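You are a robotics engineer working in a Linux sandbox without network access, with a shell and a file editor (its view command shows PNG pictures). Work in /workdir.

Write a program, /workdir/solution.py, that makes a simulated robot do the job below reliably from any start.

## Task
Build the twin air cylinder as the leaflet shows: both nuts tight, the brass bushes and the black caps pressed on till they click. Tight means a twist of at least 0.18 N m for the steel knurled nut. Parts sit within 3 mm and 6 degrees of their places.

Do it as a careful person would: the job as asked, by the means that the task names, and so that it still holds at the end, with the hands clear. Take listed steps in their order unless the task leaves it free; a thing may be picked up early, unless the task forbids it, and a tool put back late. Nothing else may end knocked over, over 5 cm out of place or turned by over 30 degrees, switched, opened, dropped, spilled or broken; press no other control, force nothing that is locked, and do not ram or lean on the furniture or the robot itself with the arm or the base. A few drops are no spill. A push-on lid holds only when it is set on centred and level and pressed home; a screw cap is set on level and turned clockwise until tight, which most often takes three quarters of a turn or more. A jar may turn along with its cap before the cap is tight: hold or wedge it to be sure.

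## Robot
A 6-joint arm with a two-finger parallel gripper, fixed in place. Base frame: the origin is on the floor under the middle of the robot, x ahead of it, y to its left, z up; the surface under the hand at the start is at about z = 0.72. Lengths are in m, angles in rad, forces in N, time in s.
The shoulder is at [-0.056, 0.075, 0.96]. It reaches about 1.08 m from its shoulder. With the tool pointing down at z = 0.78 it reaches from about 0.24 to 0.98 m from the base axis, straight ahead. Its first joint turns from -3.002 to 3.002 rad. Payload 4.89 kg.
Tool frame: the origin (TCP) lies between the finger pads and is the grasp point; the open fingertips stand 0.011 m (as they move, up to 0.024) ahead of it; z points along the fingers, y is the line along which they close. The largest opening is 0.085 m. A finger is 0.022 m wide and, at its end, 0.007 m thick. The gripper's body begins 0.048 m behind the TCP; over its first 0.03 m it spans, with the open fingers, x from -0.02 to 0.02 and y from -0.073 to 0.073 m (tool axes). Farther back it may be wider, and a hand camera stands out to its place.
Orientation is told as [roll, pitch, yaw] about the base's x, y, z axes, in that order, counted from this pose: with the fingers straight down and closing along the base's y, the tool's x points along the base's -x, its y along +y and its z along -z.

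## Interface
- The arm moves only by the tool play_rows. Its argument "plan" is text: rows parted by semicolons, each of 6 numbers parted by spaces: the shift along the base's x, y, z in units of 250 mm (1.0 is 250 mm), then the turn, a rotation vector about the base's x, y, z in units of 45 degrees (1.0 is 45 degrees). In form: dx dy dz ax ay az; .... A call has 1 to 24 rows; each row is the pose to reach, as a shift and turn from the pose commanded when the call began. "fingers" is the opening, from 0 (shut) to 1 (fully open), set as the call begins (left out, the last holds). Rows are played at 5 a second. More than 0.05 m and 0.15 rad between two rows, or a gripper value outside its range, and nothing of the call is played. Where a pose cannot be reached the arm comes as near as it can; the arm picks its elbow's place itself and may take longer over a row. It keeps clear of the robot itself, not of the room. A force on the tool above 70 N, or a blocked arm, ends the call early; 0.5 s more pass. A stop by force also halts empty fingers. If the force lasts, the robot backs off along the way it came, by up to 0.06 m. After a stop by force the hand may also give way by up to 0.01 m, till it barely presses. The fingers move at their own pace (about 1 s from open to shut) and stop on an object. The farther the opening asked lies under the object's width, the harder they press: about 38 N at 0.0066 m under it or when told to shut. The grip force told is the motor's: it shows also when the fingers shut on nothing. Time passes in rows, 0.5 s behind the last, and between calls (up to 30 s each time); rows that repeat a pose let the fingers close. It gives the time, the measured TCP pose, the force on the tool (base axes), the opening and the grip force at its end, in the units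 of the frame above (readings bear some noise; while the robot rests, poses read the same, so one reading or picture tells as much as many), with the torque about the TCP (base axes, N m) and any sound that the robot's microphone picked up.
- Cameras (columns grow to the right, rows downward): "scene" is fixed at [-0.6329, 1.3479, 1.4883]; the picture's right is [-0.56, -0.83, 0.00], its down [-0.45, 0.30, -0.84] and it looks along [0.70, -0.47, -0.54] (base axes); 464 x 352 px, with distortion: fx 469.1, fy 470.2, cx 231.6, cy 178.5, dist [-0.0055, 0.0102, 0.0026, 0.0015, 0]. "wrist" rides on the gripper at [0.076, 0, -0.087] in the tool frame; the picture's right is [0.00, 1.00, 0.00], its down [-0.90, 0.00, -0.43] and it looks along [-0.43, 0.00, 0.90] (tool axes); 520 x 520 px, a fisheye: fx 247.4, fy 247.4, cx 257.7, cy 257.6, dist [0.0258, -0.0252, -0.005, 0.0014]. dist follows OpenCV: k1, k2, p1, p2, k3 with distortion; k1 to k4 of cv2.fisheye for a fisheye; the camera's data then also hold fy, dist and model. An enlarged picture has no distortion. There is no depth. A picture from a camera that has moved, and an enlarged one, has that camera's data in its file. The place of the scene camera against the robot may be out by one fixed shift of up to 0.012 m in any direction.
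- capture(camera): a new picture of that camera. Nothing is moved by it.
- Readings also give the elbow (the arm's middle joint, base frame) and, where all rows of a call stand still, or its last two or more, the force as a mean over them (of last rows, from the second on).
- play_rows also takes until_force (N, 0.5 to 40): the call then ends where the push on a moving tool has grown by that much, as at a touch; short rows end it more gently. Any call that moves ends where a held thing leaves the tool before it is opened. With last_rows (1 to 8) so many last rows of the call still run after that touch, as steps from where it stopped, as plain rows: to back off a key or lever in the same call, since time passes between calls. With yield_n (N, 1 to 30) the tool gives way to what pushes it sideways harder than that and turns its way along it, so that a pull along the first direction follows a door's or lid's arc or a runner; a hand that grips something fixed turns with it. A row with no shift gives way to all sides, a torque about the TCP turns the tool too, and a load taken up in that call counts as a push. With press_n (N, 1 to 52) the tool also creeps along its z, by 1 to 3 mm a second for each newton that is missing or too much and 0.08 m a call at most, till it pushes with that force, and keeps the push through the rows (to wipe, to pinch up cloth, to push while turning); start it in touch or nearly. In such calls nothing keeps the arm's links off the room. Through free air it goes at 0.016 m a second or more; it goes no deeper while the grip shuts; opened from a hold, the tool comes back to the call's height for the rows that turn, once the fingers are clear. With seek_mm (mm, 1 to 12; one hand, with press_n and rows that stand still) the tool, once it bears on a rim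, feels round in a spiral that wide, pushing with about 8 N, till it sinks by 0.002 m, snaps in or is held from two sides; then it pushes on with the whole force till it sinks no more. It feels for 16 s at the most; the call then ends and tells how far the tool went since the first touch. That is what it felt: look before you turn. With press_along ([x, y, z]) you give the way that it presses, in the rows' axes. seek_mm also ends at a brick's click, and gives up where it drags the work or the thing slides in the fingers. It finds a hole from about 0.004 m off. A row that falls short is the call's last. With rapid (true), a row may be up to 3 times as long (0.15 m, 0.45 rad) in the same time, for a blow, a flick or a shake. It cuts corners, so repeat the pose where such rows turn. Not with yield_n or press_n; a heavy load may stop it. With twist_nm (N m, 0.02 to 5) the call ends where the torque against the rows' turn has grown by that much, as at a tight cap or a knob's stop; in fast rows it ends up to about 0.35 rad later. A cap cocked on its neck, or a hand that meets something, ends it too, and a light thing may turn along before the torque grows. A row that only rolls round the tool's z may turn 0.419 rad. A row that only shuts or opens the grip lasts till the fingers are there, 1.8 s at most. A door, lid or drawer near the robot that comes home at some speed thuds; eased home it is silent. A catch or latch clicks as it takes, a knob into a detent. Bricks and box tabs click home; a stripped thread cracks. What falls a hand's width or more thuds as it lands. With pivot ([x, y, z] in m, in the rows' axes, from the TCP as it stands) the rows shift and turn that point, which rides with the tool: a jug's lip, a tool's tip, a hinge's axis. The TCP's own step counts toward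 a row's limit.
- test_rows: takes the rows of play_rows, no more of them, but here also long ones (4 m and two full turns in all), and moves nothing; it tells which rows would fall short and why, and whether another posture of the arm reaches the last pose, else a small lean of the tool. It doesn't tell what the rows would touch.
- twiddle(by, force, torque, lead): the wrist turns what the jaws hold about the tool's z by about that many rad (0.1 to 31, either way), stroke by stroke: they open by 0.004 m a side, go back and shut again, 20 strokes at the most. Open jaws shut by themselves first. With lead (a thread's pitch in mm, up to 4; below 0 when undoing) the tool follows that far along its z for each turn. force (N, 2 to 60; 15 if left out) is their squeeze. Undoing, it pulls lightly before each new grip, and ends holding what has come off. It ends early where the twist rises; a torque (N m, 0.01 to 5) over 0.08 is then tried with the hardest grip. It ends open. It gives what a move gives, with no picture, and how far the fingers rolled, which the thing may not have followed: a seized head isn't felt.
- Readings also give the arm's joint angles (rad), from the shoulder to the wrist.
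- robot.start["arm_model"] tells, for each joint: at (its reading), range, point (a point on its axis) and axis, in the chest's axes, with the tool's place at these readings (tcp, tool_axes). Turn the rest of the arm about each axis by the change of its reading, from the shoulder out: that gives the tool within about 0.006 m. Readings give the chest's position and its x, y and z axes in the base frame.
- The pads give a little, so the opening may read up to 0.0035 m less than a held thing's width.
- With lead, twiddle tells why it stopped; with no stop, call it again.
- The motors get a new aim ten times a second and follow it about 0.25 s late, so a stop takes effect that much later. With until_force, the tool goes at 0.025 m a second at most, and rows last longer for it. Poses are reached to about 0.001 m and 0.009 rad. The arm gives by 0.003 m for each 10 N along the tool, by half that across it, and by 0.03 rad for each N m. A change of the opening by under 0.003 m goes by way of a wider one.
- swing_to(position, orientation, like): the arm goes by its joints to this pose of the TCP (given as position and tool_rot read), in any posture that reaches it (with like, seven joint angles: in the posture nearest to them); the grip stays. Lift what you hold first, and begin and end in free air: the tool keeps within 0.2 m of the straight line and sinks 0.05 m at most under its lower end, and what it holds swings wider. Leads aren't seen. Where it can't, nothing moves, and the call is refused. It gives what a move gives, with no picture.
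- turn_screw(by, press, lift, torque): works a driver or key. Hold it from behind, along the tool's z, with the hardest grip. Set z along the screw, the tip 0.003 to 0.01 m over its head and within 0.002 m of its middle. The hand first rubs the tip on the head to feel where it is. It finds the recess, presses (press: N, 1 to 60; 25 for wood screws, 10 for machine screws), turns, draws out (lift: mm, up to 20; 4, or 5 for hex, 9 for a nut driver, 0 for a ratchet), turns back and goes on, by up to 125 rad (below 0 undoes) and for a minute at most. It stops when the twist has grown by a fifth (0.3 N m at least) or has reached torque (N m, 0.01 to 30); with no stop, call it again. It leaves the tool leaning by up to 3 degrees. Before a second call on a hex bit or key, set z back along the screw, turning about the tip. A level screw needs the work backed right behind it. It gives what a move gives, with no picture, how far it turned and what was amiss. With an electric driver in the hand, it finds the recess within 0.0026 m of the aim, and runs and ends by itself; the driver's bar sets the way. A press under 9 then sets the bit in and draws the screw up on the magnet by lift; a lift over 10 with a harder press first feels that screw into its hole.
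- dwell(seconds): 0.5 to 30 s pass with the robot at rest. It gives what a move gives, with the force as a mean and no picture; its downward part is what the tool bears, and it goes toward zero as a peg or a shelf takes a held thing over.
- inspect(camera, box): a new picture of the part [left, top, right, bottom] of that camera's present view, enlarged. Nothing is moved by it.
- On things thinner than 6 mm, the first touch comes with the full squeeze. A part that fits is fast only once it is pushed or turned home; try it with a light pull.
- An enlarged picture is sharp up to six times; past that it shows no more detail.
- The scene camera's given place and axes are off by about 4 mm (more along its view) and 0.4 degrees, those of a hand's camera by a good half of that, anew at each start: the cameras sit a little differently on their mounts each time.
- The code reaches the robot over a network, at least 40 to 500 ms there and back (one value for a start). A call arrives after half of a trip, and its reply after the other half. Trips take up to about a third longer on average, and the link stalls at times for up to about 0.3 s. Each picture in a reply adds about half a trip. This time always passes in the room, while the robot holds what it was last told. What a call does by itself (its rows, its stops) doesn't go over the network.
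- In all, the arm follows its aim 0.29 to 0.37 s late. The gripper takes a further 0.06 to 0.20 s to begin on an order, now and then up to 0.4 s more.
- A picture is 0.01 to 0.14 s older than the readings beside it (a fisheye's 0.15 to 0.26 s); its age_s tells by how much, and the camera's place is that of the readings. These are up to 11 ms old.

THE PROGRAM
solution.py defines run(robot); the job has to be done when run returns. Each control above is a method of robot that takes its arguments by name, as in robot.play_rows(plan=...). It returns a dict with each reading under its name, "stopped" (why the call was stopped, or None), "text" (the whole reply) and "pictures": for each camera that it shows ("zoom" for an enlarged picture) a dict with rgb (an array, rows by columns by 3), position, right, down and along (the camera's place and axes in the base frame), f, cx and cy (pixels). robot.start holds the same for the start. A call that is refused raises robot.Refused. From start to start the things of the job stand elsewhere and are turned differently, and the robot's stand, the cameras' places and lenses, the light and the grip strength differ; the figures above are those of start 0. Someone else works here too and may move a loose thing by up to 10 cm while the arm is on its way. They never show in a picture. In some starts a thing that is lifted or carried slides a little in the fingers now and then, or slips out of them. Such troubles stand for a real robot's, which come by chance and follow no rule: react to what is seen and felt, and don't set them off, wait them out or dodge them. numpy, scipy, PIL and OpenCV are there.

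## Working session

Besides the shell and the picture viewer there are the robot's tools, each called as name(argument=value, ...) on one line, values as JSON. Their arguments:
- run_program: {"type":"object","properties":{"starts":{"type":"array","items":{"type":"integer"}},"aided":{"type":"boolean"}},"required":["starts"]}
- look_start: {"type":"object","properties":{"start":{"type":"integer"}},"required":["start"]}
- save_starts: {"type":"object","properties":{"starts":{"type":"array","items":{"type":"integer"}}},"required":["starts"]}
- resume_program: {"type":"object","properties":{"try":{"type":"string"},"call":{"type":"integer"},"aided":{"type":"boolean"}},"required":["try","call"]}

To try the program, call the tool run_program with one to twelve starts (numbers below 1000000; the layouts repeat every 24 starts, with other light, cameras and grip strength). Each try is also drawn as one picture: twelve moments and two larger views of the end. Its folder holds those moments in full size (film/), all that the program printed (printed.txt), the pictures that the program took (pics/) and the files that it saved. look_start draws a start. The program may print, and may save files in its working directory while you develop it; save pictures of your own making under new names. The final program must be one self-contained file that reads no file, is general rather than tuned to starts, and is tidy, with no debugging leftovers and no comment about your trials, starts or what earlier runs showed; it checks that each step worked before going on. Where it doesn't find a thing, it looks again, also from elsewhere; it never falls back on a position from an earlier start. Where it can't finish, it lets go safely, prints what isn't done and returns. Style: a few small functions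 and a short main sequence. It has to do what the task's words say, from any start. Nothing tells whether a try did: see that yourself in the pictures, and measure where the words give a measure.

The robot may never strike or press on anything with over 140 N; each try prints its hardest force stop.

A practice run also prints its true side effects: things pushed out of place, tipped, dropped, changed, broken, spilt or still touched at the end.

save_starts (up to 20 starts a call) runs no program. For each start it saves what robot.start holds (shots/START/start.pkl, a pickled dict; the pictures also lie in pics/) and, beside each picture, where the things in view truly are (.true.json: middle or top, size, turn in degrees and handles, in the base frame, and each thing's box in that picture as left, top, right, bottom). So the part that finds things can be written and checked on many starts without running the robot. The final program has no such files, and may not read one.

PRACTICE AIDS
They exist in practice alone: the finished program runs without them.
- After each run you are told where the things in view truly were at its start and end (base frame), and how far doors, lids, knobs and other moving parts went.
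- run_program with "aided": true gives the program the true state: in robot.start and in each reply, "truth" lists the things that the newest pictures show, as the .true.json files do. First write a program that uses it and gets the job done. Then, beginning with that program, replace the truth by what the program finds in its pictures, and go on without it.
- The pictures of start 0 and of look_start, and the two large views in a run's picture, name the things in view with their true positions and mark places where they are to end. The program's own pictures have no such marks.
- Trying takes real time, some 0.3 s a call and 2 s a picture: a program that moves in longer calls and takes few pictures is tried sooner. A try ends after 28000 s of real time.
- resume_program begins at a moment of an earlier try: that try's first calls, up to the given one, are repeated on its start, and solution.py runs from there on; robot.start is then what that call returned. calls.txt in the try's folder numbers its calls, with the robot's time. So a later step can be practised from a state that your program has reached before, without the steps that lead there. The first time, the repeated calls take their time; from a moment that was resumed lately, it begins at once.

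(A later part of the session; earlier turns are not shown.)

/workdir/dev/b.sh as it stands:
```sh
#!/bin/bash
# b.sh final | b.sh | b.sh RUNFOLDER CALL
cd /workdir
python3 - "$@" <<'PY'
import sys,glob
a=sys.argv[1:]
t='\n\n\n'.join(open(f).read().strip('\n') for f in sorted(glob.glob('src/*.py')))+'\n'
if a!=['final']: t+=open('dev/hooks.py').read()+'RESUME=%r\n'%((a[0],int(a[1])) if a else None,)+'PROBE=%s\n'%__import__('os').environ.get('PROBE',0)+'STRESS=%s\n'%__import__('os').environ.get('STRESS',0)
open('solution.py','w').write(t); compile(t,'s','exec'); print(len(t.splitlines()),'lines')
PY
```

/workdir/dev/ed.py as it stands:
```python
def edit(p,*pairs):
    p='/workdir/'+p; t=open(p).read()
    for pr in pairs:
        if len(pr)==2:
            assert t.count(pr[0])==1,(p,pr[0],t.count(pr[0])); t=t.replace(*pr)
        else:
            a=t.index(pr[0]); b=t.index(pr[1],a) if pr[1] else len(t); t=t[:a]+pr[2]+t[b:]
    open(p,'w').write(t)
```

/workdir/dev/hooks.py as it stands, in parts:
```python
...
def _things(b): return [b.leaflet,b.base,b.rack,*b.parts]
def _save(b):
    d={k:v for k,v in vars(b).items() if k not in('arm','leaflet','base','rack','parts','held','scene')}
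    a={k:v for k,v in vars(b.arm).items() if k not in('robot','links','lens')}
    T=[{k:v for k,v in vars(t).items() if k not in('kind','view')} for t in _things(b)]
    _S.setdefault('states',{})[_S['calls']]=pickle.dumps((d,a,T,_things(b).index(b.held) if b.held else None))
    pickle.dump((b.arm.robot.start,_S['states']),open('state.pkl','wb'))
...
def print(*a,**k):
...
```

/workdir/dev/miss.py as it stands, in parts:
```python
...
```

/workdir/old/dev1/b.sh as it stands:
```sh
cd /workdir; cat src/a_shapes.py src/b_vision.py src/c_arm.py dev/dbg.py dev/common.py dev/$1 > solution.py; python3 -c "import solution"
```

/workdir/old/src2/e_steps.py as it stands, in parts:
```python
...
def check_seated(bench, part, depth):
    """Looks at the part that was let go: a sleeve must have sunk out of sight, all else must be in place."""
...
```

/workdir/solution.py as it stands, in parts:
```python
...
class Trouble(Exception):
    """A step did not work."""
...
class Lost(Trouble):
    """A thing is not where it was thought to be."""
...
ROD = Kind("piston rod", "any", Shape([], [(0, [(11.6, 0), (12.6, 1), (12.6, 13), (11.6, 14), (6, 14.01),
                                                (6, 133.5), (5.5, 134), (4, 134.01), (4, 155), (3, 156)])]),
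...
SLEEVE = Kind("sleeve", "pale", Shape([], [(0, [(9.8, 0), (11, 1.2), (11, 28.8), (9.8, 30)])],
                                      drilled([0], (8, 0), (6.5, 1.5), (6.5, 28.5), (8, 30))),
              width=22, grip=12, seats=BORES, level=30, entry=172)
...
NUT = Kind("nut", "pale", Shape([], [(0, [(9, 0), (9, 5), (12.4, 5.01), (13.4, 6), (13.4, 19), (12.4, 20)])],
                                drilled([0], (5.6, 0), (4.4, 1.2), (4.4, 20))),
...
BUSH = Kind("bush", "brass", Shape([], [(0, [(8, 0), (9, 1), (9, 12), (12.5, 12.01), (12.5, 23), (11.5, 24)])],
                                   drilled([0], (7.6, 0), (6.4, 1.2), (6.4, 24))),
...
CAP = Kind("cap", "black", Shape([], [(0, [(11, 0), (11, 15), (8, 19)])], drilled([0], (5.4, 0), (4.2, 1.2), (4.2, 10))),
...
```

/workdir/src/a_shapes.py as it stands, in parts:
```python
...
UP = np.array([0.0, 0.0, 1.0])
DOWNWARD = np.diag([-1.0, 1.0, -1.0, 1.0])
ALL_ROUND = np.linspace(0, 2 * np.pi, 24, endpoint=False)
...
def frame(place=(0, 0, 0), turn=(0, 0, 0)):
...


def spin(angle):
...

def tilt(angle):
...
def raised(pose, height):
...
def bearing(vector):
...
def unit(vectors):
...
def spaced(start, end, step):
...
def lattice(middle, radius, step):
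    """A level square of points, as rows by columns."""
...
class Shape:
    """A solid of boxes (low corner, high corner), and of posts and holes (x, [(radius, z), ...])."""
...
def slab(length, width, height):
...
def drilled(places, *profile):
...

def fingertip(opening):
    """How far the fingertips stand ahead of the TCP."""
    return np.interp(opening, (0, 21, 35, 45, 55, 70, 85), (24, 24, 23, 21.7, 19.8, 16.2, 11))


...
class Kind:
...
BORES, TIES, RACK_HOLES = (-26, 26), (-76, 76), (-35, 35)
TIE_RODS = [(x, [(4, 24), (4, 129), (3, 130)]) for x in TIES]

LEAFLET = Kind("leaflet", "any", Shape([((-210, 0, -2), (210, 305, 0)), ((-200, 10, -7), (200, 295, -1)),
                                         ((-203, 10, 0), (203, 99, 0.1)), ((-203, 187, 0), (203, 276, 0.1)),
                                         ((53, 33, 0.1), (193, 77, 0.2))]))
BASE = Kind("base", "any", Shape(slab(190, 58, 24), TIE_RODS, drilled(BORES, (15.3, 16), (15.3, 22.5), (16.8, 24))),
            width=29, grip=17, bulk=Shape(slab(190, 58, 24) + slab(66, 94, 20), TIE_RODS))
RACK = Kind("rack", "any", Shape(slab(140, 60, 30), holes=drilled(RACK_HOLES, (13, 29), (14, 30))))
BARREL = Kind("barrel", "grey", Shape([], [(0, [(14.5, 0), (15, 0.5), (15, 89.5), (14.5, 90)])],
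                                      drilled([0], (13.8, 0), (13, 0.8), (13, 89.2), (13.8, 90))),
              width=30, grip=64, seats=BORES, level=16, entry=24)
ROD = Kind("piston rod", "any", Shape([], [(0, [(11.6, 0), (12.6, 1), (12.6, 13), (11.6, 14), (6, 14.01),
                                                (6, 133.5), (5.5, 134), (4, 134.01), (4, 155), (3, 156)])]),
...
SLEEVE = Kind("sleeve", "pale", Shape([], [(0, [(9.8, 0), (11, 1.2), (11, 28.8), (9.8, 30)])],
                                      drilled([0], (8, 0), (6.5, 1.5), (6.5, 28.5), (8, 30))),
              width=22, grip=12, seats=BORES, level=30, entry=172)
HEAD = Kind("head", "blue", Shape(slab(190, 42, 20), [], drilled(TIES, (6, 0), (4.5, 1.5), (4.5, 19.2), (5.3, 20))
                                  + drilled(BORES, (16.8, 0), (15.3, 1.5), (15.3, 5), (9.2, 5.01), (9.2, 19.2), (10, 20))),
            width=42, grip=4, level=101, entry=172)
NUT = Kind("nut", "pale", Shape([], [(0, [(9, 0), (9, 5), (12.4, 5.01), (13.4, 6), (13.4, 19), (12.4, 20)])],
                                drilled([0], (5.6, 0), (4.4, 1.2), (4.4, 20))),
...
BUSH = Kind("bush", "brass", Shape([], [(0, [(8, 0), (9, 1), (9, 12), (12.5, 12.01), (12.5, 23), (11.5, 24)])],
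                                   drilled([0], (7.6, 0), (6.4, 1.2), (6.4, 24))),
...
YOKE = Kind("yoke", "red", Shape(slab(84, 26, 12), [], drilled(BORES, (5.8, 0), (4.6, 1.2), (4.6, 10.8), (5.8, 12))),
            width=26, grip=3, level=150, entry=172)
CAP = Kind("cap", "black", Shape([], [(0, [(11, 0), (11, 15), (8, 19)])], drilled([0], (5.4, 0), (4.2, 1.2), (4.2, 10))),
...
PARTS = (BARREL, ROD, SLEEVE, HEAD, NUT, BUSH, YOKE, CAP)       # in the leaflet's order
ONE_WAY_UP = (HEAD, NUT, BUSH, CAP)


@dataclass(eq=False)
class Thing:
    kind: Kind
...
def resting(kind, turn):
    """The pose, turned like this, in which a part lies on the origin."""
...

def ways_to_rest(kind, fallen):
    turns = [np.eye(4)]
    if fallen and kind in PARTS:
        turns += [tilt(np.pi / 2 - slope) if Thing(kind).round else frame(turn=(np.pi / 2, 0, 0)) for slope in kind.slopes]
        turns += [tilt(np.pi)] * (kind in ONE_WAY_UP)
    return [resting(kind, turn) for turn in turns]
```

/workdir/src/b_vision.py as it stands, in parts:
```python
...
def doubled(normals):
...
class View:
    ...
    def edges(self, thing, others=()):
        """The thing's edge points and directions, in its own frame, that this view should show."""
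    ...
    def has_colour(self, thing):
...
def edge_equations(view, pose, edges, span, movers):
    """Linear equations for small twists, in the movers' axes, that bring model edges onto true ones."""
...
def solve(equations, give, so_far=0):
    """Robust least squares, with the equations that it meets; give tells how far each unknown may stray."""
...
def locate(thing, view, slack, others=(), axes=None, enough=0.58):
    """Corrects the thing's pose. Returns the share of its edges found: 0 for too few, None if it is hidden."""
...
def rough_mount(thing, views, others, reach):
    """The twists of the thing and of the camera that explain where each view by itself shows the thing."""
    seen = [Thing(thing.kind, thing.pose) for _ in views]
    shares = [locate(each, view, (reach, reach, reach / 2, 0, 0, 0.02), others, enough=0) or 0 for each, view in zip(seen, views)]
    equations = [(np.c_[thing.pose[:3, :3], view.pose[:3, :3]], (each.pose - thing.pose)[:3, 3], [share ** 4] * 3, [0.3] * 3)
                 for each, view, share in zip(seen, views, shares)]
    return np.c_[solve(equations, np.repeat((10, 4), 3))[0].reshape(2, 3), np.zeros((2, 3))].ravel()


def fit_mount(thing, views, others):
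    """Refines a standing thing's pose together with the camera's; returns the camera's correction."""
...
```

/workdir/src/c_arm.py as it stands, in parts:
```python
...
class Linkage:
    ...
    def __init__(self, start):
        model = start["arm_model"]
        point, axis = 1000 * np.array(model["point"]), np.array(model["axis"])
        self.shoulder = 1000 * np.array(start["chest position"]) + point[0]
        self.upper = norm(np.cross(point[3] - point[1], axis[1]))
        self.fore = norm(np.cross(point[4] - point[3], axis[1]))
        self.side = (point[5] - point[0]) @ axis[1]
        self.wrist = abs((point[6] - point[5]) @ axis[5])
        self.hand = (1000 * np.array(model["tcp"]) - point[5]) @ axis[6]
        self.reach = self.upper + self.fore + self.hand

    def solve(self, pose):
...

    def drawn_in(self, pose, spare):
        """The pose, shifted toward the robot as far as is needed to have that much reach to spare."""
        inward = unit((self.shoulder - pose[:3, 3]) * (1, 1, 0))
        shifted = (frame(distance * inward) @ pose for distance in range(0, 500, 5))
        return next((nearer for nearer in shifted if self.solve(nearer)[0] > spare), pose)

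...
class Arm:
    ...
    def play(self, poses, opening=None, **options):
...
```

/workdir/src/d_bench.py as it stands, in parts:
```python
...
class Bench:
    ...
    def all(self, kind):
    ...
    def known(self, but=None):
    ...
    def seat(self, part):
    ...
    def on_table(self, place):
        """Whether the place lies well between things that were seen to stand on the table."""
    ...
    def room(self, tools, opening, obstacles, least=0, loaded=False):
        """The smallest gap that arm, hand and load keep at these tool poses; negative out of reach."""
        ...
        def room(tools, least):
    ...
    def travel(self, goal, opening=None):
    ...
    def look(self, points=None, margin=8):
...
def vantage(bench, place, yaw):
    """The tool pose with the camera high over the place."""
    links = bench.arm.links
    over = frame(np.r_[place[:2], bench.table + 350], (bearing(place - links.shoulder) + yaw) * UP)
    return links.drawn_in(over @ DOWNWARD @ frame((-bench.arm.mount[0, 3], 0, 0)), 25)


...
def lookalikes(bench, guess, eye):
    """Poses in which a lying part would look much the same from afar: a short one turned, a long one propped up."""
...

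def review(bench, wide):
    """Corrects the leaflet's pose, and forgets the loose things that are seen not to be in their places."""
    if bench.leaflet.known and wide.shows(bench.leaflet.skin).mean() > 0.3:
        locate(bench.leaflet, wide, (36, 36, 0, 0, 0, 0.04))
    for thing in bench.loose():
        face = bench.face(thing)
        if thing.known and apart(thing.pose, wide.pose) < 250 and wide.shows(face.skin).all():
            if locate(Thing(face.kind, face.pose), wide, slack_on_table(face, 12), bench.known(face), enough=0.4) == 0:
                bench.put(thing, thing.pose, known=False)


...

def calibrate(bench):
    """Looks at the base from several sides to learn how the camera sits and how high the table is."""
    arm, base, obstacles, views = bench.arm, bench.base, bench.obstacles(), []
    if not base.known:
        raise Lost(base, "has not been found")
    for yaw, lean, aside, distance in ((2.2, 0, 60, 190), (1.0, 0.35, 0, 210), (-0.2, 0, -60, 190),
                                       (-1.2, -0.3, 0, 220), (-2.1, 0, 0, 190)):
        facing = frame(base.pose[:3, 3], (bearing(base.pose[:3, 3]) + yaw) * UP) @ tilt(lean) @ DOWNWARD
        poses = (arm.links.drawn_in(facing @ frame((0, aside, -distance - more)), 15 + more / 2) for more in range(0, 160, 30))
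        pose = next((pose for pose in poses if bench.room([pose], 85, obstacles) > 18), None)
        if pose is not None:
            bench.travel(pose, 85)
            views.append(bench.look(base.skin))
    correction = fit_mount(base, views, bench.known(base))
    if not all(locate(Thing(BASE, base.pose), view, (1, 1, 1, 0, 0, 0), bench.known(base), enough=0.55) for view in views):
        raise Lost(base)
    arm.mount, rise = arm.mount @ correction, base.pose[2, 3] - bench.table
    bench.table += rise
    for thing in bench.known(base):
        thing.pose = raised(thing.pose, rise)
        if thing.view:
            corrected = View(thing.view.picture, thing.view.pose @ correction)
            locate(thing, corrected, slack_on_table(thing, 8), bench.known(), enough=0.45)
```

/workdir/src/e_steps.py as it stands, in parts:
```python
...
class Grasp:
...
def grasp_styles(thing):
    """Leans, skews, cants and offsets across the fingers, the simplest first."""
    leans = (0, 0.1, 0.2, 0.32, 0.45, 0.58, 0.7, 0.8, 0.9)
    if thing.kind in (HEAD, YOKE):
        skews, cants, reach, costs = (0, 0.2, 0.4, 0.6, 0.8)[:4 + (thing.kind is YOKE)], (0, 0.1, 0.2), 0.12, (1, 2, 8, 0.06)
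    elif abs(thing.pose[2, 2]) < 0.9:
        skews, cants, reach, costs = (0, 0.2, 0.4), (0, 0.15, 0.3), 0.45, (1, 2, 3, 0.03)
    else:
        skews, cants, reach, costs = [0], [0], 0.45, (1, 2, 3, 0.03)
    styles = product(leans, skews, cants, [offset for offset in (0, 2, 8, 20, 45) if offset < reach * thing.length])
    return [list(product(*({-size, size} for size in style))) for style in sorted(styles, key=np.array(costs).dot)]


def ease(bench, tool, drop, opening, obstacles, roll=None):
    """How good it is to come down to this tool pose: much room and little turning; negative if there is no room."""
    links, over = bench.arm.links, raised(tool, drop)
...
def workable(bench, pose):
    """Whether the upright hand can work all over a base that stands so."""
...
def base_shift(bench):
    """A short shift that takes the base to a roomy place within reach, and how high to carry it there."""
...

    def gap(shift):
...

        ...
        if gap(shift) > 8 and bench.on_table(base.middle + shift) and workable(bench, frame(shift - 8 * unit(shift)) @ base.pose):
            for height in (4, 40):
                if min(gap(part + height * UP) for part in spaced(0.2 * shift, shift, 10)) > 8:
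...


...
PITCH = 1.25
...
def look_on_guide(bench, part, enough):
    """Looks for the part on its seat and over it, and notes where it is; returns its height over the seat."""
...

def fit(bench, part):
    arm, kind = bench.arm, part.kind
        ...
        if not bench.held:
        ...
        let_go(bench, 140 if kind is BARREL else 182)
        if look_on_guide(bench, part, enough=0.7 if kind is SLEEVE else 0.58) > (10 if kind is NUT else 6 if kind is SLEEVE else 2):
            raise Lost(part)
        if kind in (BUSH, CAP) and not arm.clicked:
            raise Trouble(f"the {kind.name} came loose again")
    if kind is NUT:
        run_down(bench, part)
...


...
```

```bash
cd /workdir && cat > /tmp/e.py <<'E'
exec(open('/workdir/dev/ed.py').read())
edit('src/e_steps.py',
("""        if look_on_guide(bench, part, enough=0.7 if kind is SLEEVE else 0.58) > (10 if kind is NUT else 6 if kind is SLEEVE else 2):
            raise Lost(part)
        if kind in (BUSH, CAP) and not arm.clicked:
            raise Trouble(f"the {kind.name} came loose again")
""","""        check_seated(bench, part)
"""),
("def fit(bench, part):",'''def check_seated(bench, part):
    kind = part.kind
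    height = look_on_guide(bench, part, enough=0.7 if kind is SLEEVE else 0.58)
    if height > {NUT: 10, SLEEVE: 6, ROD: 4.5}.get(kind, 2):
        raise Lost(part)
    if kind in (BUSH, CAP) and not bench.arm.clicked:
        raise Trouble(f"the {kind.name} came loose again")


def fit(bench, part):'''))
E
python3 /tmp/e.py; dev/b.sh final; awk 'length>120{print FILENAME":"FNR": "$0}' src/*.py; python3 - <<'E'
import ast,re
t=open('/workdir/solution.py').read(); T=ast.parse(t)
names={n.name for n in ast.walk(T) if isinstance(n,(ast.FunctionDef,ast.ClassDef))}|{n.id for n in ast.walk(T) if isinstance(n,ast.Name) and isinstance(n.ctx,ast.Store)}|{n.attr for n in ast.walk(T) if isinstance(n,ast.Attribute) and isinstance(n.ctx,ast.Store)}
print([n for n in names if len(re.findall(r'\b'+n+r'\b',t))<2])
for f in ast.walk(T):
    if isinstance(f,ast.FunctionDef):
        st={n.id for n in ast.walk(f) if isinstance(n,ast.Name) and isinstance(n.ctx,ast.Store)}|{a.arg for a in f.args.args}; ld={n.id for n in ast.walk(f) if isinstance(n,ast.Name) and isinstance(n.ctx,ast.Load)}
        if st-ld-{'_','self'}: print(f.name,st-ld)
        if f.end_lineno-f.lineno>20: print('long',f.name,f.end_lineno-f.lineno)
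E
```

```text
1606 lines
src/a_shapes.py:244:                                   + drilled(BORES, (16.8, 0), (15.3, 1.5), (15.3, 5), (9.2, 5.01), (9.2, 19.2), (10, 20))),
src/a_shapes.py:254: CAP = Kind("cap", "black", Shape([], [(0, [(11, 0), (11, 15), (8, 19)])], drilled([0], (5.4, 0), (4.2, 1.2), (4.2, 10))),
src/a_shapes.py:321:         turns += [tilt(np.pi / 2 - slope) if Thing(kind).round else frame(turn=(np.pi / 2, 0, 0)) for slope in kind.slopes]
src/b_vision.py:190:     shares = [locate(each, view, (reach, reach, reach / 2, 0, 0, 0.02), others, enough=0) or 0 for each, view in zip(seen, views)]
src/b_vision.py:191:     equations = [(np.c_[thing.pose[:3, :3], view.pose[:3, :3]], (each.pose - thing.pose)[:3, 3], [share ** 4] * 3, [0.3] * 3)
src/b_vision.py:204:             twists, _ = solve([edge_equations(view, thing.pose, view.edges(thing, others), span, [thing.pose, view.pose])
src/b_vision.py:233:             total[max(0, -y):size - max(0, y), max(0, -x):size - max(0, x)] += cv2.transform(window, doubled(normal)[None])
src/b_vision.py:252:         found = sorted(zip(best[peaks], lattice(self.middle, self.radius, cell)[peaks], which[peaks]), key=lambda peak: -peak[0])
src/d_bench.py:22:         return [thing for thing in (self.leaflet, self.base, self.rack, *self.parts) if thing.known and thing is not but]
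src/d_bench.py:225:     guesses = [guess for _, guess in found if norm(guess.middle - links.shoulder) < links.reach + 100 and wide.has_colour(guess)]
src/d_bench.py:226:     return [each for guess in guesses for each in (guess, *lookalikes(bench, guess, wide.pose[:3, 3]))] if fallen else guesses
src/d_bench.py:302:         poses = (arm.links.drawn_in(facing @ frame((0, aside, -distance - more)), 15 + more / 2) for more in range(0, 160, 30))
src/d_bench.py:308:     if not all(locate(Thing(BASE, base.pose), view, (1, 1, 1, 0, 0, 0), bench.known(base), enough=0.55) for view in views):
src/e_steps.py:55:         skews, cants, reach, costs = (0, 0.2, 0.4, 0.6, 0.8)[:4 + (thing.kind is YOKE)], (0, 0.1, 0.2), 0.12, (1, 2, 8, 0.06)
src/e_steps.py:81:     return sorted(spots, key=lambda spot: norm(spot - thing.middle) / 8 - min(wanted, norm((obstacles - spot)[:, :2], axis=1).min()))[:8]
src/e_steps.py:223:     for shift in sorted(lattice((0, 0, 0), 192, 12).reshape(-1, 3), key=lambda shift: norm(shift) / 2 - min(45, gap(shift))):
src/e_steps.py:224:         if gap(shift) > 8 and bench.on_table(base.middle + shift) and workable(bench, frame(shift - 8 * unit(shift)) @ base.pose):
src/e_steps.py:338:         steep = (frame(np.r_[seat[:2, 3], bench.table + 215], yaw * UP) @ DOWNWARD @ frame((-35, 0, 0)) for yaw in ALL_ROUND)
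src/e_steps.py:341:     guesses = [Thing(kind, raised(seat, height)) for height in spaced(65 * (kind is SLEEVE), kind.entry - kind.level, 7)]
src/e_steps.py:414:     return arm.play([raised(arm.aim @ spin(angle), -PITCH * angle / (2 * np.pi)) for angle in spaced(0, turn, step)[1:]], **options)
[]
long calibrate 22
long fit 21
```

```bash
cd /workdir && cat > /tmp/e.py <<'E'
exec(open('/workdir/dev/ed.py').read())
edit('src/a_shapes.py',
('LEAFLET = Kind(','PARTS = (BARREL','''LEAFLET = Kind("leaflet", "any",
               Shape([((-210, 0, -2), (210, 305, 0)), ((-200, 10, -7), (200, 295, -1)), ((-203, 10, 0), (203, 99, 0.1)),
                      ((-203, 187, 0), (203, 276, 0.1)), ((53, 33, 0.1), (193, 77, 0.2))]))
BASE = Kind("base", "any",
            Shape(slab(190, 58, 24), TIE_RODS, drilled(BORES, (15.3, 16), (15.3, 22.5), (16.8, 24))),
            width=29, grip=17, bulk=Shape(slab(190, 58, 24) + slab(66, 94, 20), TIE_RODS))
RACK = Kind("rack", "any", Shape(slab(140, 60, 30), holes=drilled(RACK_HOLES, (13, 29), (14, 30))))
BARREL = Kind("barrel", "grey",
              turned([(14.5, 0), (15, 0.5), (15, 89.5), (14.5, 90)], [(13.8, 0), (13, 0.8), (13, 89.2), (13.8, 90)]),
              width=30, grip=64, seats=BORES, level=16, entry=24)
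ROD = Kind("piston rod", "any",
           turned([(11.6, 0), (12.6, 1), (12.6, 13), (11.6, 14), (6, 14.01),
                   (6, 133.5), (5.5, 134), (4, 134.01), (4, 155), (3, 156)]),
           width=12, grip=108, seats=BORES, level=16, entry=106, slopes=(-0.055,))
SLEEVE = Kind("sleeve", "pale",
              turned([(9.8, 0), (11, 1.2), (11, 28.8), (9.8, 30)], [(8, 0), (6.5, 1.5), (6.5, 28.5), (8, 30)]),
              width=22, grip=12, seats=BORES, level=30, entry=172)
HEAD = Kind("head", "blue",
            Shape(slab(190, 42, 20), holes=drilled(TIES, (6, 0), (4.5, 1.5), (4.5, 19.2), (5.3, 20))
                  + drilled(BORES, (16.8, 0), (15.3, 1.5), (15.3, 5), (9.2, 5.01), (9.2, 19.2), (10, 20))),
            width=42, grip=4, level=101, entry=172)
NUT = Kind("nut", "pale",
           turned([(9, 0), (9, 5), (12.4, 5.01), (13.4, 6), (13.4, 19), (12.4, 20)], [(5.6, 0), (4.4, 1.2), (4.4, 20)]),
           width=28, grip=6, seats=TIES, level=121, entry=130, slopes=(0, 0.63))
BUSH = Kind("bush", "brass",
            turned([(8, 0), (9, 1), (9, 12), (12.5, 12.01), (12.5, 23), (11.5, 24)], [(7.6, 0), (6.4, 1.2), (6.4, 24)]),
            width=25, grip=15.5, seats=BORES, level=109, entry=172, slopes=(0, 0.3))
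YOKE = Kind("yoke", "red",
            Shape(slab(84, 26, 12), holes=drilled(BORES, (5.8, 0), (4.6, 1.2), (4.6, 10.8), (5.8, 12))),
            width=26, grip=3, level=150, entry=172)
CAP = Kind("cap", "black",
           turned([(11, 0), (11, 15), (8, 19)], [(5.4, 0), (4.2, 1.2), (4.2, 10)]),
           width=22, grip=4, seats=BORES, level=162, entry=172, slopes=(0, -0.64))
'''),
('''def fingertip(opening):''','''def turned(outside, bore=None):
    return Shape([], [(0, outside)], [(0, bore)] if bore else [])


def fingertip(opening):'''),
('def ways_to_rest(','','''def ways_to_rest(kind, fallen):
    turns = [np.eye(4)]
    if fallen and kind in PARTS:
        turns += [tilt(np.pi / 2 - slope) for slope in kind.slopes] if Thing(kind).round else [ON_EDGE]
        turns += [tilt(np.pi)] * (kind in ONE_WAY_UP)
    return [resting(kind, turn) for turn in turns]
'''),
('''ONE_WAY_UP = (HEAD, NUT, BUSH, CAP)
''','''ONE_WAY_UP = (HEAD, NUT, BUSH, CAP)
ON_EDGE = frame(turn=(np.pi / 2, 0, 0))
'''))
edit('src/b_vision.py',
('    shares = [locate(each, view, (reach','    return np.c_[solve(','''    slack = (reach, reach, reach / 2, 0, 0, 0.02)
    shares = [locate(each, view, slack, others, enough=0) or 0 for each, view in zip(seen, views)]
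    equations = [(np.c_[thing.pose[:3, :3], view.pose[:3, :3]], (each.pose - thing.pose)[:3, 3],
                  [share ** 4] * 3, [0.3] * 3) for each, view, share in zip(seen, views, shares)]
'''),
('''            twists, _ = solve([edge_equations(view, thing.pose, view.edges(thing, others), span, [thing.pose, view.pose])
                               for view in views], give, total)
''','''            equations = [edge_equations(view, thing.pose, view.edges(thing, others), span, [thing.pose, view.pose])
                         for view in views]
            twists, _ = solve(equations, give, total)
'''),
('''            total[max(0, -y):size - max(0, y), max(0, -x):size - max(0, x)] += cv2.transform(window, doubled(normal)[None])
''','''            agreement = cv2.transform(window, doubled(normal)[None])
            total[max(0, -y):size - max(0, y), max(0, -x):size - max(0, x)] += agreement
'''),
('        found = sorted(zip(best[peaks]','','''        found = zip(best[peaks], lattice(self.middle, self.radius, cell)[peaks], which[peaks])
        return [(score, Thing(kind, frame(place) @ poses[index]))
                for score, place, index in sorted(found, key=lambda peak: -peak[0])]
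'''))
edit('src/d_bench.py',
('''        return [thing for thing in (self.leaflet, self.base, self.rack, *self.parts) if thing.known and thing is not but]
''','''        things = (self.leaflet, self.base, self.rack, *self.parts)
        return [thing for thing in things if thing.known and thing is not but]
'''),
('''    links = bench.arm.links
    guesses = [guess for _, guess in found if norm(''','\n\ndef review','''    guesses = [guess for _, guess in found if bench.arm.links.may_reach(guess.middle) and wide.has_colour(guess)]
    if not fallen:
        return guesses
    return [each for guess in guesses for each in (guess, *lookalikes(bench, guess, wide.pose[:3, 3]))]
'''),
('def calibrate(bench):','    arm.mount, rise =','''def views_round(bench, thing):
    """Close pictures of the thing from several sides."""
    links, place, obstacles = bench.arm.links, thing.pose[:3, 3], bench.obstacles()
    for yaw, lean, aside, distance in ((2.2, 0, 60, 190), (1.0, 0.35, 0, 210), (-0.2, 0, -60, 190),
                                       (-1.2, -0.3, 0, 220), (-2.1, 0, 0, 190)):
        facing = frame(place, (bearing(place) + yaw) * UP) @ tilt(lean) @ DOWNWARD @ frame((0, aside, -distance))
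        poses = (links.drawn_in(facing @ frame((0, 0, -more)), 15 + more / 2) for more in range(0, 160, 30))
        pose = next((pose for pose in poses if bench.room([pose], 85, obstacles) > 18), None)
        if pose is not None:
            bench.travel(pose, 85)
            yield bench.look(thing.skin)


def calibrate(bench):
    """Learns from pictures of the base how the camera sits and how high the table is."""
    arm, base, others = bench.arm, bench.base, bench.known(bench.base)
    if not base.known:
        raise Lost(base, "has not been found")
    views = list(views_round(bench, base))
    correction = fit_mount(base, views, others)
    if not all(locate(Thing(BASE, base.pose), view, (1, 1, 1, 0, 0, 0), others, enough=0.55) for view in views):
        raise Lost(base)
'''),
('''    for thing in bench.known(base):
        thing.pose = raised''','''    for thing in others:
        thing.pose = raised'''))
edit('src/e_steps.py',
('''    if thing.kind in (HEAD, YOKE):
        skews,''','''    styles = product(leans''','''    skews, cants, reach, costs = [0], [0], 0.45, (1, 2, 3, 0.03)
    if thing.kind in (HEAD, YOKE):
        skews = (0, 0.2, 0.4, 0.6, 0.8) if thing.kind is YOKE else (0, 0.2, 0.4, 0.6)
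        cants, reach, costs = (0, 0.1, 0.2), 0.12, (1, 2, 8, 0.06)
    elif abs(thing.pose[2, 2]) < 0.9:
        skews, cants = (0, 0.2, 0.4), (0, 0.15, 0.3)
'''),
('''    return sorted(spots, key=lambda spot: norm(spot - thing.middle) / 8 - min(wanted, norm((obstacles - spot)[:, :2], axis=1).min()))[:8]
''','''
    def cost(spot):
        return norm(spot - thing.middle) / 8 - min(wanted, norm((obstacles - spot)[:, :2], axis=1).min())

    return sorted(spots, key=cost)[:8]
'''),
('    for shift in sorted(lattice((0, 0, 0), 192','            for height in (4, 40)','''    shifts = lattice((0, 0, 0), 192, 12).reshape(-1, 3)
    for shift in sorted(shifts, key=lambda shift: norm(shift) / 2 - min(45, gap(shift))):
        almost_there = frame(shift - 8 * unit(shift)) @ base.pose
        if gap(shift) > 8 and bench.on_table(base.middle + shift) and workable(bench, almost_there):
'''),
('''        steep = (frame(np.r_[seat[:2, 3], bench.table + 215], yaw * UP) @ DOWNWARD @ frame((-35, 0, 0)) for yaw in ALL_ROUND)
''','''        over = frame(np.r_[seat[:2, 3], bench.table + 215])
        steep = (over @ spin(yaw) @ DOWNWARD @ frame((-35, 0, 0)) for yaw in ALL_ROUND)
'''),
('''    guesses = [Thing(kind, raised(seat, height)) for height in spaced(65 * (kind is SLEEVE), kind.entry - kind.level, 7)]
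''','''    heights = spaced(65 if kind is SLEEVE else 0, kind.entry - kind.level, 7)
    guesses = [Thing(kind, raised(seat, height)) for height in heights]
'''),
('''    return arm.play([raised(arm.aim @ spin(angle), -PITCH * angle / (2 * np.pi)) for angle in spaced(0, turn, step)[1:]], **options)
''','''    screwing = [raised(arm.aim @ spin(angle), -PITCH * angle / (2 * np.pi)) for angle in spaced(0, turn, step)]
    return arm.play(screwing[1:], **options)
'''))
E
python3 /tmp/e.py; awk 'length>120{print FILENAME":"FNR": "$0}' src/*.py; sed -i "s/^def _save(b):/def _save(b):/" dev/hooks.py; python3 dev/plan.py 0 12 | cut -c1-300; STRESS=0.35 dev/b.sh
```

```text
0 19s BASE moved 25; yoke r930 lean0.45d skew0.0 off0 m8; >160,780 z1; cap r904 lean0.10d skew0.0 off0 m16; >130,840 z1
12 22s base r891 lean0.10d skew0.0 off0 m11; BASE moved 57; sleeve r901 lean0.45d skew0.0 off0 m6; >756,-463 z1; nut r957 lean0.20u skew0.0 off0 m16; >816,-73 z1
1756 lines
```

```bash
cd /workdir && cat > /tmp/e.py <<'E'
exec(open('/workdir/dev/ed.py').read())
edit('src/c_arm.py',
("""        self.reach = self.upper + self.fore + self.hand
""",""),
("""    def drawn_in(self""","""    def may_reach(self, point):
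        return norm(point - self.shoulder) < self.upper + self.fore + self.wrist + self.hand

    def drawn_in(self"""))
E
python3 /tmp/e.py; python3 dev/miss.py 026_start61 bush 619 367 | head -5; STRESS=0.35 dev/b.sh; cp -r src old/src7
```

```text
3 not shown
5 not shown
11 not shown
25 dist 96 [('0.83', '2', True, True)]
32 dist 168 [('0.69', '4', True, True)]
1758 lines
```

run_program(starts=[60,61,65,72,73,74,76,79])

```text
start 60: the program ran to its end; ended at 1592 s after 480 calls; force stops 0; side effects: none; picture: runs/028_start60/film.png
truly, at the start (base frame, m): cylinder base middle [0.869, -0.355, 0.785], turned -94.0 degrees; blue cylinder head middle [0.613, -0.104, 0.73], turned -113.0 degrees; red yoke middle [0.716, -0.259, 0.726], turned 53.0 degrees; cylinder barrel middle [0.577, -0.58, 0.765], turned -138.0 degrees; piston rod middle [0.65, -0.535, 0.803], turned 90.0 degrees; white stop sleeve middle [0.765, -0.562, 0.735], turned -87.0 degrees; cylinder barrel middle [0.668, -0.415, 0.765], turned -10.0 degrees; piston rod middle [0.65, -0.465, 0.803], turned 90.0 degrees; white stop sleeve middle [0.748, -0.349, 0.735], turned 86.0 degrees; steel knurled nut middle [1.005, -0.157, 0.73], turned -95.0 degrees; brass guide bush middle [0.892, 0.037, 0.732], turned -24.0 degrees; black buffer cap middle [0.972, 0.044, 0.729], turned -43.0 degrees; steel knurled nut middle [0.605, 0.082, 0.73], turned 100.0 degrees; brass guide bush middle [0.883, -0.141, 0.732], turned -113.0 degrees; black buffer cap middle [0.724, -0.15, 0.729], turned -126.0 degrees; leaflet middle [0.37, -0.254, 0.853], turned 93.0 degrees
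truly, at the end (base frame, m): cylinder base middle [0.852, -0.303, 0.785], turned -94.0 degrees; blue cylinder head middle [0.862, -0.304, 0.831], turned -94.0 degrees; red yoke middle [0.716, -0.259, 0.726], turned 53.0 degrees; cylinder barrel middle [0.86, -0.33, 0.781], turned -46.0 degrees; piston rod middle [0.86, -0.33, 0.814], turned 116.0 degrees; cylinder barrel middle [0.864, -0.278, 0.781], turned 0.0 degrees; piston rod middle [0.864, -0.278, 0.814], turned 107.0 degrees; steel knurled nut middle [0.982, -0.197, 0.734], turned -27.0 degrees; brass guide bush middle [0.892, 0.037, 0.732], turned -24.0 degrees; black buffer cap middle [0.972, 0.044, 0.729], turned -43.0 degrees; steel knurled nut middle [0.605, 0.082, 0.73], turned 100.0 degrees; brass guide bush middle [0.883, -0.141, 0.732], turned -113.0 degrees; black buffer cap middle [0.724, -0.15, 0.729], turned -126.0 degrees
Stopped: not found: nut.
Not done: nut, nut, bush, bush, yoke, cap, cap, tightening the nuts.
troubles 7 calls 480 clock 1592 cpu 969

start 61: the program ran to its end; ended at 531 s after 171 calls; force stops 0; side effects: twin barrel on the floor; picture: runs/028_start61/film.png
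truly, at the start (base frame, m): cylinder base middle [0.557, 0.489, 0.785], turned 147.0 degrees; blue cylinder head middle [0.704, 0.639, 0.73], turned 179.0 degrees; red yoke middle [0.488, 0.296, 0.726], turned -77.0 degrees; cylinder barrel middle [0.369, 0.858, 0.765], turned 78.0 degrees; piston rod middle [0.47, 0.732, 0.803], turned -45.0 degrees; white stop sleeve middle [0.443, 0.598, 0.735], turned 108.0 degrees; cylinder barrel middle [0.61, 0.797, 0.765], turned -97.0 degrees; piston rod middle [0.519, 0.683, 0.803], turned -45.0 degrees; white stop sleeve middle [0.387, 0.681, 0.735], turned -34.0 degrees; steel knurled nut middle [0.74, 0.4, 0.73], turned 85.0 degrees; brass guide bush middle [0.619, 0.367, 0.732], turned 131.0 degrees; black buffer cap middle [0.658, 0.262, 0.729], turned 135.0 degrees; steel knurled nut middle [0.679, 0.35, 0.73], turned 6.0 degrees; brass guide bush middle [0.754, 0.486, 0.732], turned -51.0 degrees; black buffer cap middle [0.785, 0.303, 0.729], turned 30.0 degrees
truly, at the end (base frame, m): cylinder base middle [0.557, 0.489, 0.785], turned 147.0 degrees; blue cylinder head middle [0.704, 0.639, 0.73], turned 179.0 degrees; red yoke middle [0.488, 0.296, 0.726], turned -77.0 degrees; piston rod middle [0.47, 0.732, 0.803], turned -45.0 degrees; white stop sleeve middle [0.443, 0.598, 0.735], turned 108.0 degrees; cylinder barrel middle [0.61, 0.797, 0.765], turned -97.0 degrees; piston rod middle [0.519, 0.683, 0.803], turned -45.0 degrees; white stop sleeve middle [0.387, 0.681, 0.735], turned -34.0 degrees; steel knurled nut middle [0.74, 0.4, 0.73], turned 85.0 degrees; brass guide bush middle [0.619, 0.367, 0.732], turned 131.0 degrees; black buffer cap middle [0.658, 0.262, 0.729], turned 135.0 degrees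; steel knurled nut middle [0.679, 0.35, 0.73], turned 6.0 degrees; brass guide bush middle [0.754, 0.486, 0.732], turned -51.0 degrees; black buffer cap middle [0.785, 0.303, 0.729], turned 30.0 degrees
Stopped: not found: barrel.
Not done: barrel, barrel, piston rod, piston rod, sleeve, sleeve, head, nut, nut, bush, bush, yoke, cap, cap, tightening the nuts.
troubles 2 calls 171 clock 531 cpu 320

start 65: the program ran to its end; ended at 1555 s after 558 calls; force stops 0; side effects: twin nut on the floor; picture: runs/028_start65/film.png
truly, at the start (base frame, m): cylinder base middle [0.705, 0.412, 0.785], turned 62.0 degrees; blue cylinder head middle [1.02, 0.423, 0.73], turned -85.0 degrees; red yoke middle [0.863, 0.094, 0.726], turned 86.0 degrees; cylinder barrel middle [0.863, 0.388, 0.765], turned -29.0 degrees; piston rod middle [0.612, 0.661, 0.803], turned -45.0 degrees; white stop sleeve middle [0.482, 0.788, 0.735], turned -80.0 degrees; cylinder barrel middle [0.554, 0.573, 0.765], turned -142.0 degrees; piston rod middle [0.661, 0.612, 0.803], turned -45.0 degrees; white stop sleeve middle [0.513, 0.736, 0.735], turned -109.0 degrees; steel knurled nut middle [0.615, 0.201, 0.73], turned 156.0 degrees; brass guide bush middle [0.665, 0.224, 0.732], turned 71.0 degrees; black buffer cap middle [0.699, 0.27, 0.729], turned -53.0 degrees; steel knurled nut middle [0.747, 0.284, 0.73], turned -138.0 degrees; brass guide bush middle [0.843, 0.574, 0.732], turned 161.0 degrees; black buffer cap middle [1.085, 0.249, 0.729], turned 147.0 degrees
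truly, at the end (base frame, m): cylinder base middle [0.705, 0.412, 0.785], turned 62.0 degrees; blue cylinder head middle [0.697, 0.417, 0.831], turned -118.0 degrees; red yoke middle [0.863, 0.094, 0.726], turned 86.0 degrees; cylinder barrel middle [0.71, 0.44, 0.781], turned -57.0 degrees; piston rod middle [0.71, 0.44, 0.814], turned -58.0 degrees; cylinder barrel middle [0.684, 0.394, 0.781], turned -157.0 degrees; piston rod middle [0.684, 0.393, 0.814], turned -58.0 degrees; brass guide bush middle [0.665, 0.224, 0.732], turned 71.0 degrees; black buffer cap middle [0.699, 0.27, 0.729], turned -53.0 degrees; steel knurled nut middle [0.747, 0.284, 0.73], turned -138.0 degrees; brass guide bush middle [0.843, 0.574, 0.732], turned 161.0 degrees; black buffer cap middle [1.085, 0.249, 0.729], turned 147.0 degrees
Stopped: not found: nut.
Not done: nut, nut, bush, bush, yoke, cap, cap, tightening the nuts.
troubles 13 calls 558 clock 1555 cpu 869

start 72: the program ran to its end; ended at 255 s after 96 calls; force stops 0; side effects: none; picture: runs/028_start72/film.png
truly, at the start (base frame, m): cylinder base middle [0.405, 0.815, 0.785], turned 137.0 degrees; blue cylinder head middle [0.226, 0.676, 0.73], turned -72.0 degrees; red yoke middle [-0.015, 0.927, 0.726], turned -24.0 degrees; cylinder barrel middle [0.427, 0.446, 0.765], turned 13.0 degrees; piston rod middle [0.435, 0.65, 0.803], turned 180.0 degrees; white stop sleeve middle [0.258, 0.804, 0.735], turned -61.0 degrees; cylinder barrel middle [0.392, 0.522, 0.765], turned -143.0 degrees; piston rod middle [0.365, 0.65, 0.803], turned 180.0 degrees; white stop sleeve middle [0.567, 0.549, 0.735], turned 49.0 degrees; steel knurled nut middle [0.119, 0.788, 0.73], turned -44.0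 degrees; brass guide bush middle [-0.098, 0.677, 0.732], turned -110.0 degrees; black buffer cap middle [0.121, 0.902, 0.729], turned -21.0 degrees; steel knurled nut middle [0.051, 0.592, 0.73], turned -165.0 degrees; brass guide bush middle [0.031, 0.703, 0.732], turned -99.0 degrees; black buffer cap middle [0.011, 0.789, 0.729], turned 31.0 degrees; leaflet middle [0.106, 0.389, 0.853], turned 173.0 degrees
truly, at the end (base frame, m): cylinder base middle [0.405, 0.815, 0.785], turned 137.0 degrees; blue cylinder head middle [0.226, 0.676, 0.73], turned -72.0 degrees; red yoke middle [-0.015, 0.927, 0.726], turned -24.0 degrees; cylinder barrel middle [0.427, 0.446, 0.765], turned 13.0 degrees; piston rod middle [0.435, 0.65, 0.803], turned 180.0 degrees; white stop sleeve middle [0.258, 0.804, 0.735], turned -61.0 degrees; cylinder barrel middle [0.392, 0.522, 0.765], turned -143.0 degrees; piston rod middle [0.365, 0.65, 0.803], turned 180.0 degrees; white stop sleeve middle [0.567, 0.549, 0.735], turned 49.0 degrees; steel knurled nut middle [0.119, 0.788, 0.73], turned -44.0 degrees; black buffer cap middle [0.121, 0.902, 0.729], turned -21.0 degrees; steel knurled nut middle [0.051, 0.592, 0.73], turned -165.0 degrees; brass guide bush middle [0.031, 0.703, 0.732], turned -99.0 degrees; black buffer cap middle [0.011, 0.789, 0.729], turned 31.0 degrees
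Stopped: the base cannot be grasped where it seems to be.
Not done: barrel, barrel, piston rod, piston rod, sleeve, sleeve, head, nut, nut, bush, bush, yoke, cap, cap, tightening the nuts.
troubles 11 calls 96 clock 255 cpu 146

start 73: the program ran to its end; ended at 1915 s after 795 calls; force stops 0; side effects: none; picture: runs/028_start73/film.png
truly, at the start (base frame, m): cylinder base middle [0.658, 0.58, 0.785], turned 16.0 degrees; blue cylinder head middle [0.609, 0.421, 0.73], turned -46.0 degrees; red yoke middle [0.863, 0.438, 0.726], turned -1.0 degrees; cylinder barrel middle [0.372, 0.615, 0.765], turned -179.0 degrees; piston rod middle [0.435, 0.697, 0.803], turned -45.0 degrees; white stop sleeve middle [0.293, 0.409, 0.735], turned -1.0 degrees; cylinder barrel middle [0.423, 0.529, 0.765], turned -14.0 degrees; piston rod middle [0.484, 0.647, 0.803], turned -45.0 degrees; white stop sleeve middle [0.512, 0.83, 0.735], turned 20.0 degrees; steel knurled nut middle [0.872, 0.132, 0.73], turned -51.0 degrees; brass guide bush middle [0.938, 0.312, 0.732], turned -173.0 degrees; black buffer cap middle [0.615, 0.238, 0.729], turned 84.0 degrees; steel knurled nut middle [0.705, 0.192, 0.73], turned -156.0 degrees; brass guide bush middle [0.466, 0.298, 0.732], turned -88.0 degrees; black buffer cap middle [0.633, 0.1, 0.729], turned -107.0 degrees
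truly, at the end (base frame, m): cylinder base middle [0.629, 0.585, 0.785], turned 16.0 degrees; blue cylinder head middle [0.627, 0.594, 0.831], turned 15.0 degrees; red yoke middle [0.863, 0.438, 0.726], turned -1.0 degrees; cylinder barrel middle [0.652, 0.601, 0.781], turned -178.0 degrees; piston rod middle [0.651, 0.601, 0.814], turned -45.0 degrees; cylinder barrel middle [0.601, 0.586, 0.781], turned 47.0 degrees; piston rod middle [0.602, 0.586, 0.814], turned -59.0 degrees; steel knurled nut middle [0.554, 0.573, 0.851], turned -137.0 degrees; brass guide bush middle [0.602, 0.587, 0.842], turned -138.0 degrees; black buffer cap middle [0.615, 0.238, 0.729], turned 84.0 degrees; steel knurled nut middle [0.7, 0.615, 0.851], turned -168.0 degrees; brass guide bush middle [0.466, 0.298, 0.732], turned -88.0 degrees; black buffer cap middle [0.633, 0.1, 0.729], turned -107.0 degrees
Stopped: not found: bush.
Not done: bush, bush, yoke, cap, cap.
troubles 12 calls 795 clock 1914 cpu 745

start 74: the program ran to its end; ended at 789 s after 374 calls; force stops 0; side effects: none; picture: runs/028_start74/film.png
truly, at the start (base frame, m): cylinder base middle [0.645, 0.275, 0.785], turned 135.0 degrees; blue cylinder head middle [0.87, 0.409, 0.73], turned -141.0 degrees; red yoke middle [0.917, 0.195, 0.726], turned 107.0 degrees; cylinder barrel middle [0.383, 0.675, 0.765], turned -1.0 degrees; piston rod middle [0.435, 0.697, 0.803], turned -45.0 degrees; white stop sleeve middle [0.542, 0.686, 0.735], turned 111.0 degrees; cylinder barrel middle [0.483, 0.506, 0.765], turned -7.0 degrees; piston rod middle [0.484, 0.647, 0.803], turned -45.0 degrees; white stop sleeve middle [0.636, 0.383, 0.735], turned 7.0 degrees; steel knurled nut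 middle [0.398, 0.547, 0.73], turned -13.0 degrees; brass guide bush middle [0.504, 0.424, 0.732], turned -69.0 degrees; black buffer cap middle [0.533, 0.466, 0.729], turned -28.0 degrees; steel knurled nut middle [0.78, 0.435, 0.73], turned 33.0 degrees; brass guide bush middle [0.753, 0.185, 0.732], turned -55.0 degrees; black buffer cap middle [0.678, 0.055, 0.729], turned 32.0 degrees
truly, at the end (base frame, m): cylinder base middle [0.645, 0.275, 0.785], turned 135.0 degrees; blue cylinder head middle [0.87, 0.409, 0.73], turned -141.0 degrees; red yoke middle [0.917, 0.195, 0.726], turned 107.0 degrees; cylinder barrel middle [0.657, 0.25, 0.781], turned -46.0 degrees; piston rod middle [0.435, 0.697, 0.803], turned -45.0 degrees; white stop sleeve middle [0.542, 0.686, 0.735], turned 111.0 degrees; cylinder barrel middle [0.62, 0.287, 0.781], turned -10.0 degrees; piston rod middle [0.329, 0.252, 0.729], turned 173.0 degrees; white stop sleeve middle [0.636, 0.383, 0.735], turned 7.0 degrees; steel knurled nut middle [0.398, 0.547, 0.73], turned -13.0 degrees; brass guide bush middle [0.461, 0.42, 0.733], turned -13.0 degrees; black buffer cap middle [0.533, 0.466, 0.729], turned -28.0 degrees; steel knurled nut middle [0.78, 0.435, 0.73], turned 33.0 degrees; brass guide bush middle [0.753, 0.185, 0.732], turned -55.0 degrees; black buffer cap middle [0.678, 0.055, 0.729], turned 32.0 degrees
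Stopped: not found: piston rod.
Not done: piston rod, piston rod, sleeve, sleeve, head, nut, nut, bush, bush, yoke, cap, cap, tightening the nuts.
troubles 5 calls 374 clock 789 cpu 402

start 76: the program ran to its end; ended at 617 s after 330 calls; force stops 0; side effects: none; picture: runs/028_start76/film.png
truly, at the start (base frame, m): cylinder base middle [0.746, 0.488, 0.785], turned -122.0 degrees; blue cylinder head middle [0.604, 0.23, 0.73], turned -47.0 degrees; red yoke middle [0.901, 0.183, 0.726], turned 27.0 degrees; cylinder barrel middle [0.516, 0.46, 0.765], turned 86.0 degrees; piston rod middle [0.541, 0.661, 0.803], turned -45.0 degrees; white stop sleeve middle [0.436, 0.777, 0.735], turned -158.0 degrees; cylinder barrel middle [0.301, 0.615, 0.765], turned -159.0 degrees; piston rod middle [0.59, 0.612, 0.803], turned -45.0 degrees; white stop sleeve middle [0.665, 0.629, 0.735], turned 82.0 degrees; steel knurled nut middle [0.909, 0.437, 0.73], turned 165.0 degrees; brass guide bush middle [0.917, 0.096, 0.732], turned -95.0 degrees; black buffer cap middle [0.863, 0.279, 0.729], turned -38.0 degrees; steel knurled nut middle [0.694, 0.066, 0.73], turned 146.0 degrees; brass guide bush middle [0.781, 0.382, 0.732], turned -86.0 degrees; black buffer cap middle [0.917, 0.346, 0.729], turned -100.0 degrees
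truly, at the end (base frame, m): cylinder base middle [0.706, 0.482, 0.785], turned -123.0 degrees; blue cylinder head middle [0.604, 0.23, 0.73], turned -47.0 degrees; red yoke middle [0.901, 0.183, 0.726], turned 27.0 degrees; cylinder barrel middle [0.727, 0.5, 0.781], turned 30.0 degrees; piston rod middle [0.541, 0.661, 0.803], turned -45.0 degrees; cylinder barrel middle [0.699, 0.456, 0.781], turned -132.0 degrees; piston rod middle [0.699, 0.456, 0.814], turned -67.0 degrees; steel knurled nut middle [0.909, 0.437, 0.73], turned 165.0 degrees; brass guide bush middle [0.917, 0.096, 0.732], turned -95.0 degrees; black buffer cap middle [0.863, 0.279, 0.729], turned -38.0 degrees; steel knurled nut middle [0.694, 0.066, 0.73], turned 146.0 degrees; brass guide bush middle [0.781, 0.382, 0.732], turned -86.0 degrees; black buffer cap middle [0.917, 0.346, 0.729], turned -100.0 degrees
Stopped: not found: piston rod.
Not done: piston rod, piston rod, sleeve, sleeve, head, nut, nut, bush, bush, yoke, cap, cap, tightening the nuts.
troubles 4 calls 330 clock 617 cpu 307

start 79: the program ran to its end; ended at 1374 s after 673 calls; force stops 0; side effects: none; picture: runs/028_start79/film.png
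truly, at the start (base frame, m): cylinder base middle [0.648, 0.417, 0.785], turned -46.0 degrees; blue cylinder head middle [0.764, 0.226, 0.73], turned -41.0 degrees; red yoke middle [1.049, 0.253, 0.726], turned 169.0 degrees; cylinder barrel middle [0.485, 0.517, 0.765], turned -70.0 degrees; piston rod middle [0.576, 0.626, 0.803], turned -45.0 degrees; white stop sleeve middle [0.755, 0.551, 0.735], turned 117.0 degrees; cylinder barrel middle [0.468, 0.335, 0.765], turned -131.0 degrees; piston rod middle [0.626, 0.576, 0.803], turned -45.0 degrees; white stop sleeve middle [0.519, 0.601, 0.735], turned 99.0 degrees; steel knurled nut middle [0.569, 0.299, 0.73], turned 6.0 degrees; brass guide bush middle [0.776, 0.491, 0.732], turned -134.0 degrees; black buffer cap middle [0.806, 0.298, 0.729], turned 165.0 degrees; steel knurled nut middle [0.928, 0.11, 0.73], turned 35.0 degrees; brass guide bush middle [0.785, 0.391, 0.732], turned 145.0 degrees; black buffer cap middle [0.877, 0.192, 0.729], turned -123.0 degrees
truly, at the end (base frame, m): cylinder base middle [0.648, 0.418, 0.785], turned -46.0 degrees; blue cylinder head middle [0.655, 0.424, 0.831], turned -46.0 degrees; red yoke middle [0.654, 0.425, 0.876], turned 134.0 degrees; cylinder barrel middle [0.672, 0.406, 0.781], turned -71.0 degrees; cylinder barrel middle [0.636, 0.443, 0.781], turned -117.0 degrees; steel knurled nut middle [0.707, 0.37, 0.851], turned 20.0 degrees; brass guide bush middle [0.673, 0.406, 0.842], turned -125.0 degrees; black buffer cap middle [0.673, 0.406, 0.892], turned -166.0 degrees; steel knurled nut middle [0.601, 0.479, 0.851], turned -74.0 degrees; brass guide bush middle [0.637, 0.443, 0.841], turned 44.0 degrees; black buffer cap middle [0.636, 0.443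, 0.892], turned -109.0 degrees; leaflet middle [0.914, 0.675, 0.853], turned -47.0 degrees
The cylinder is built.
troubles 6 calls 673 clock 1374 cpu 345
```

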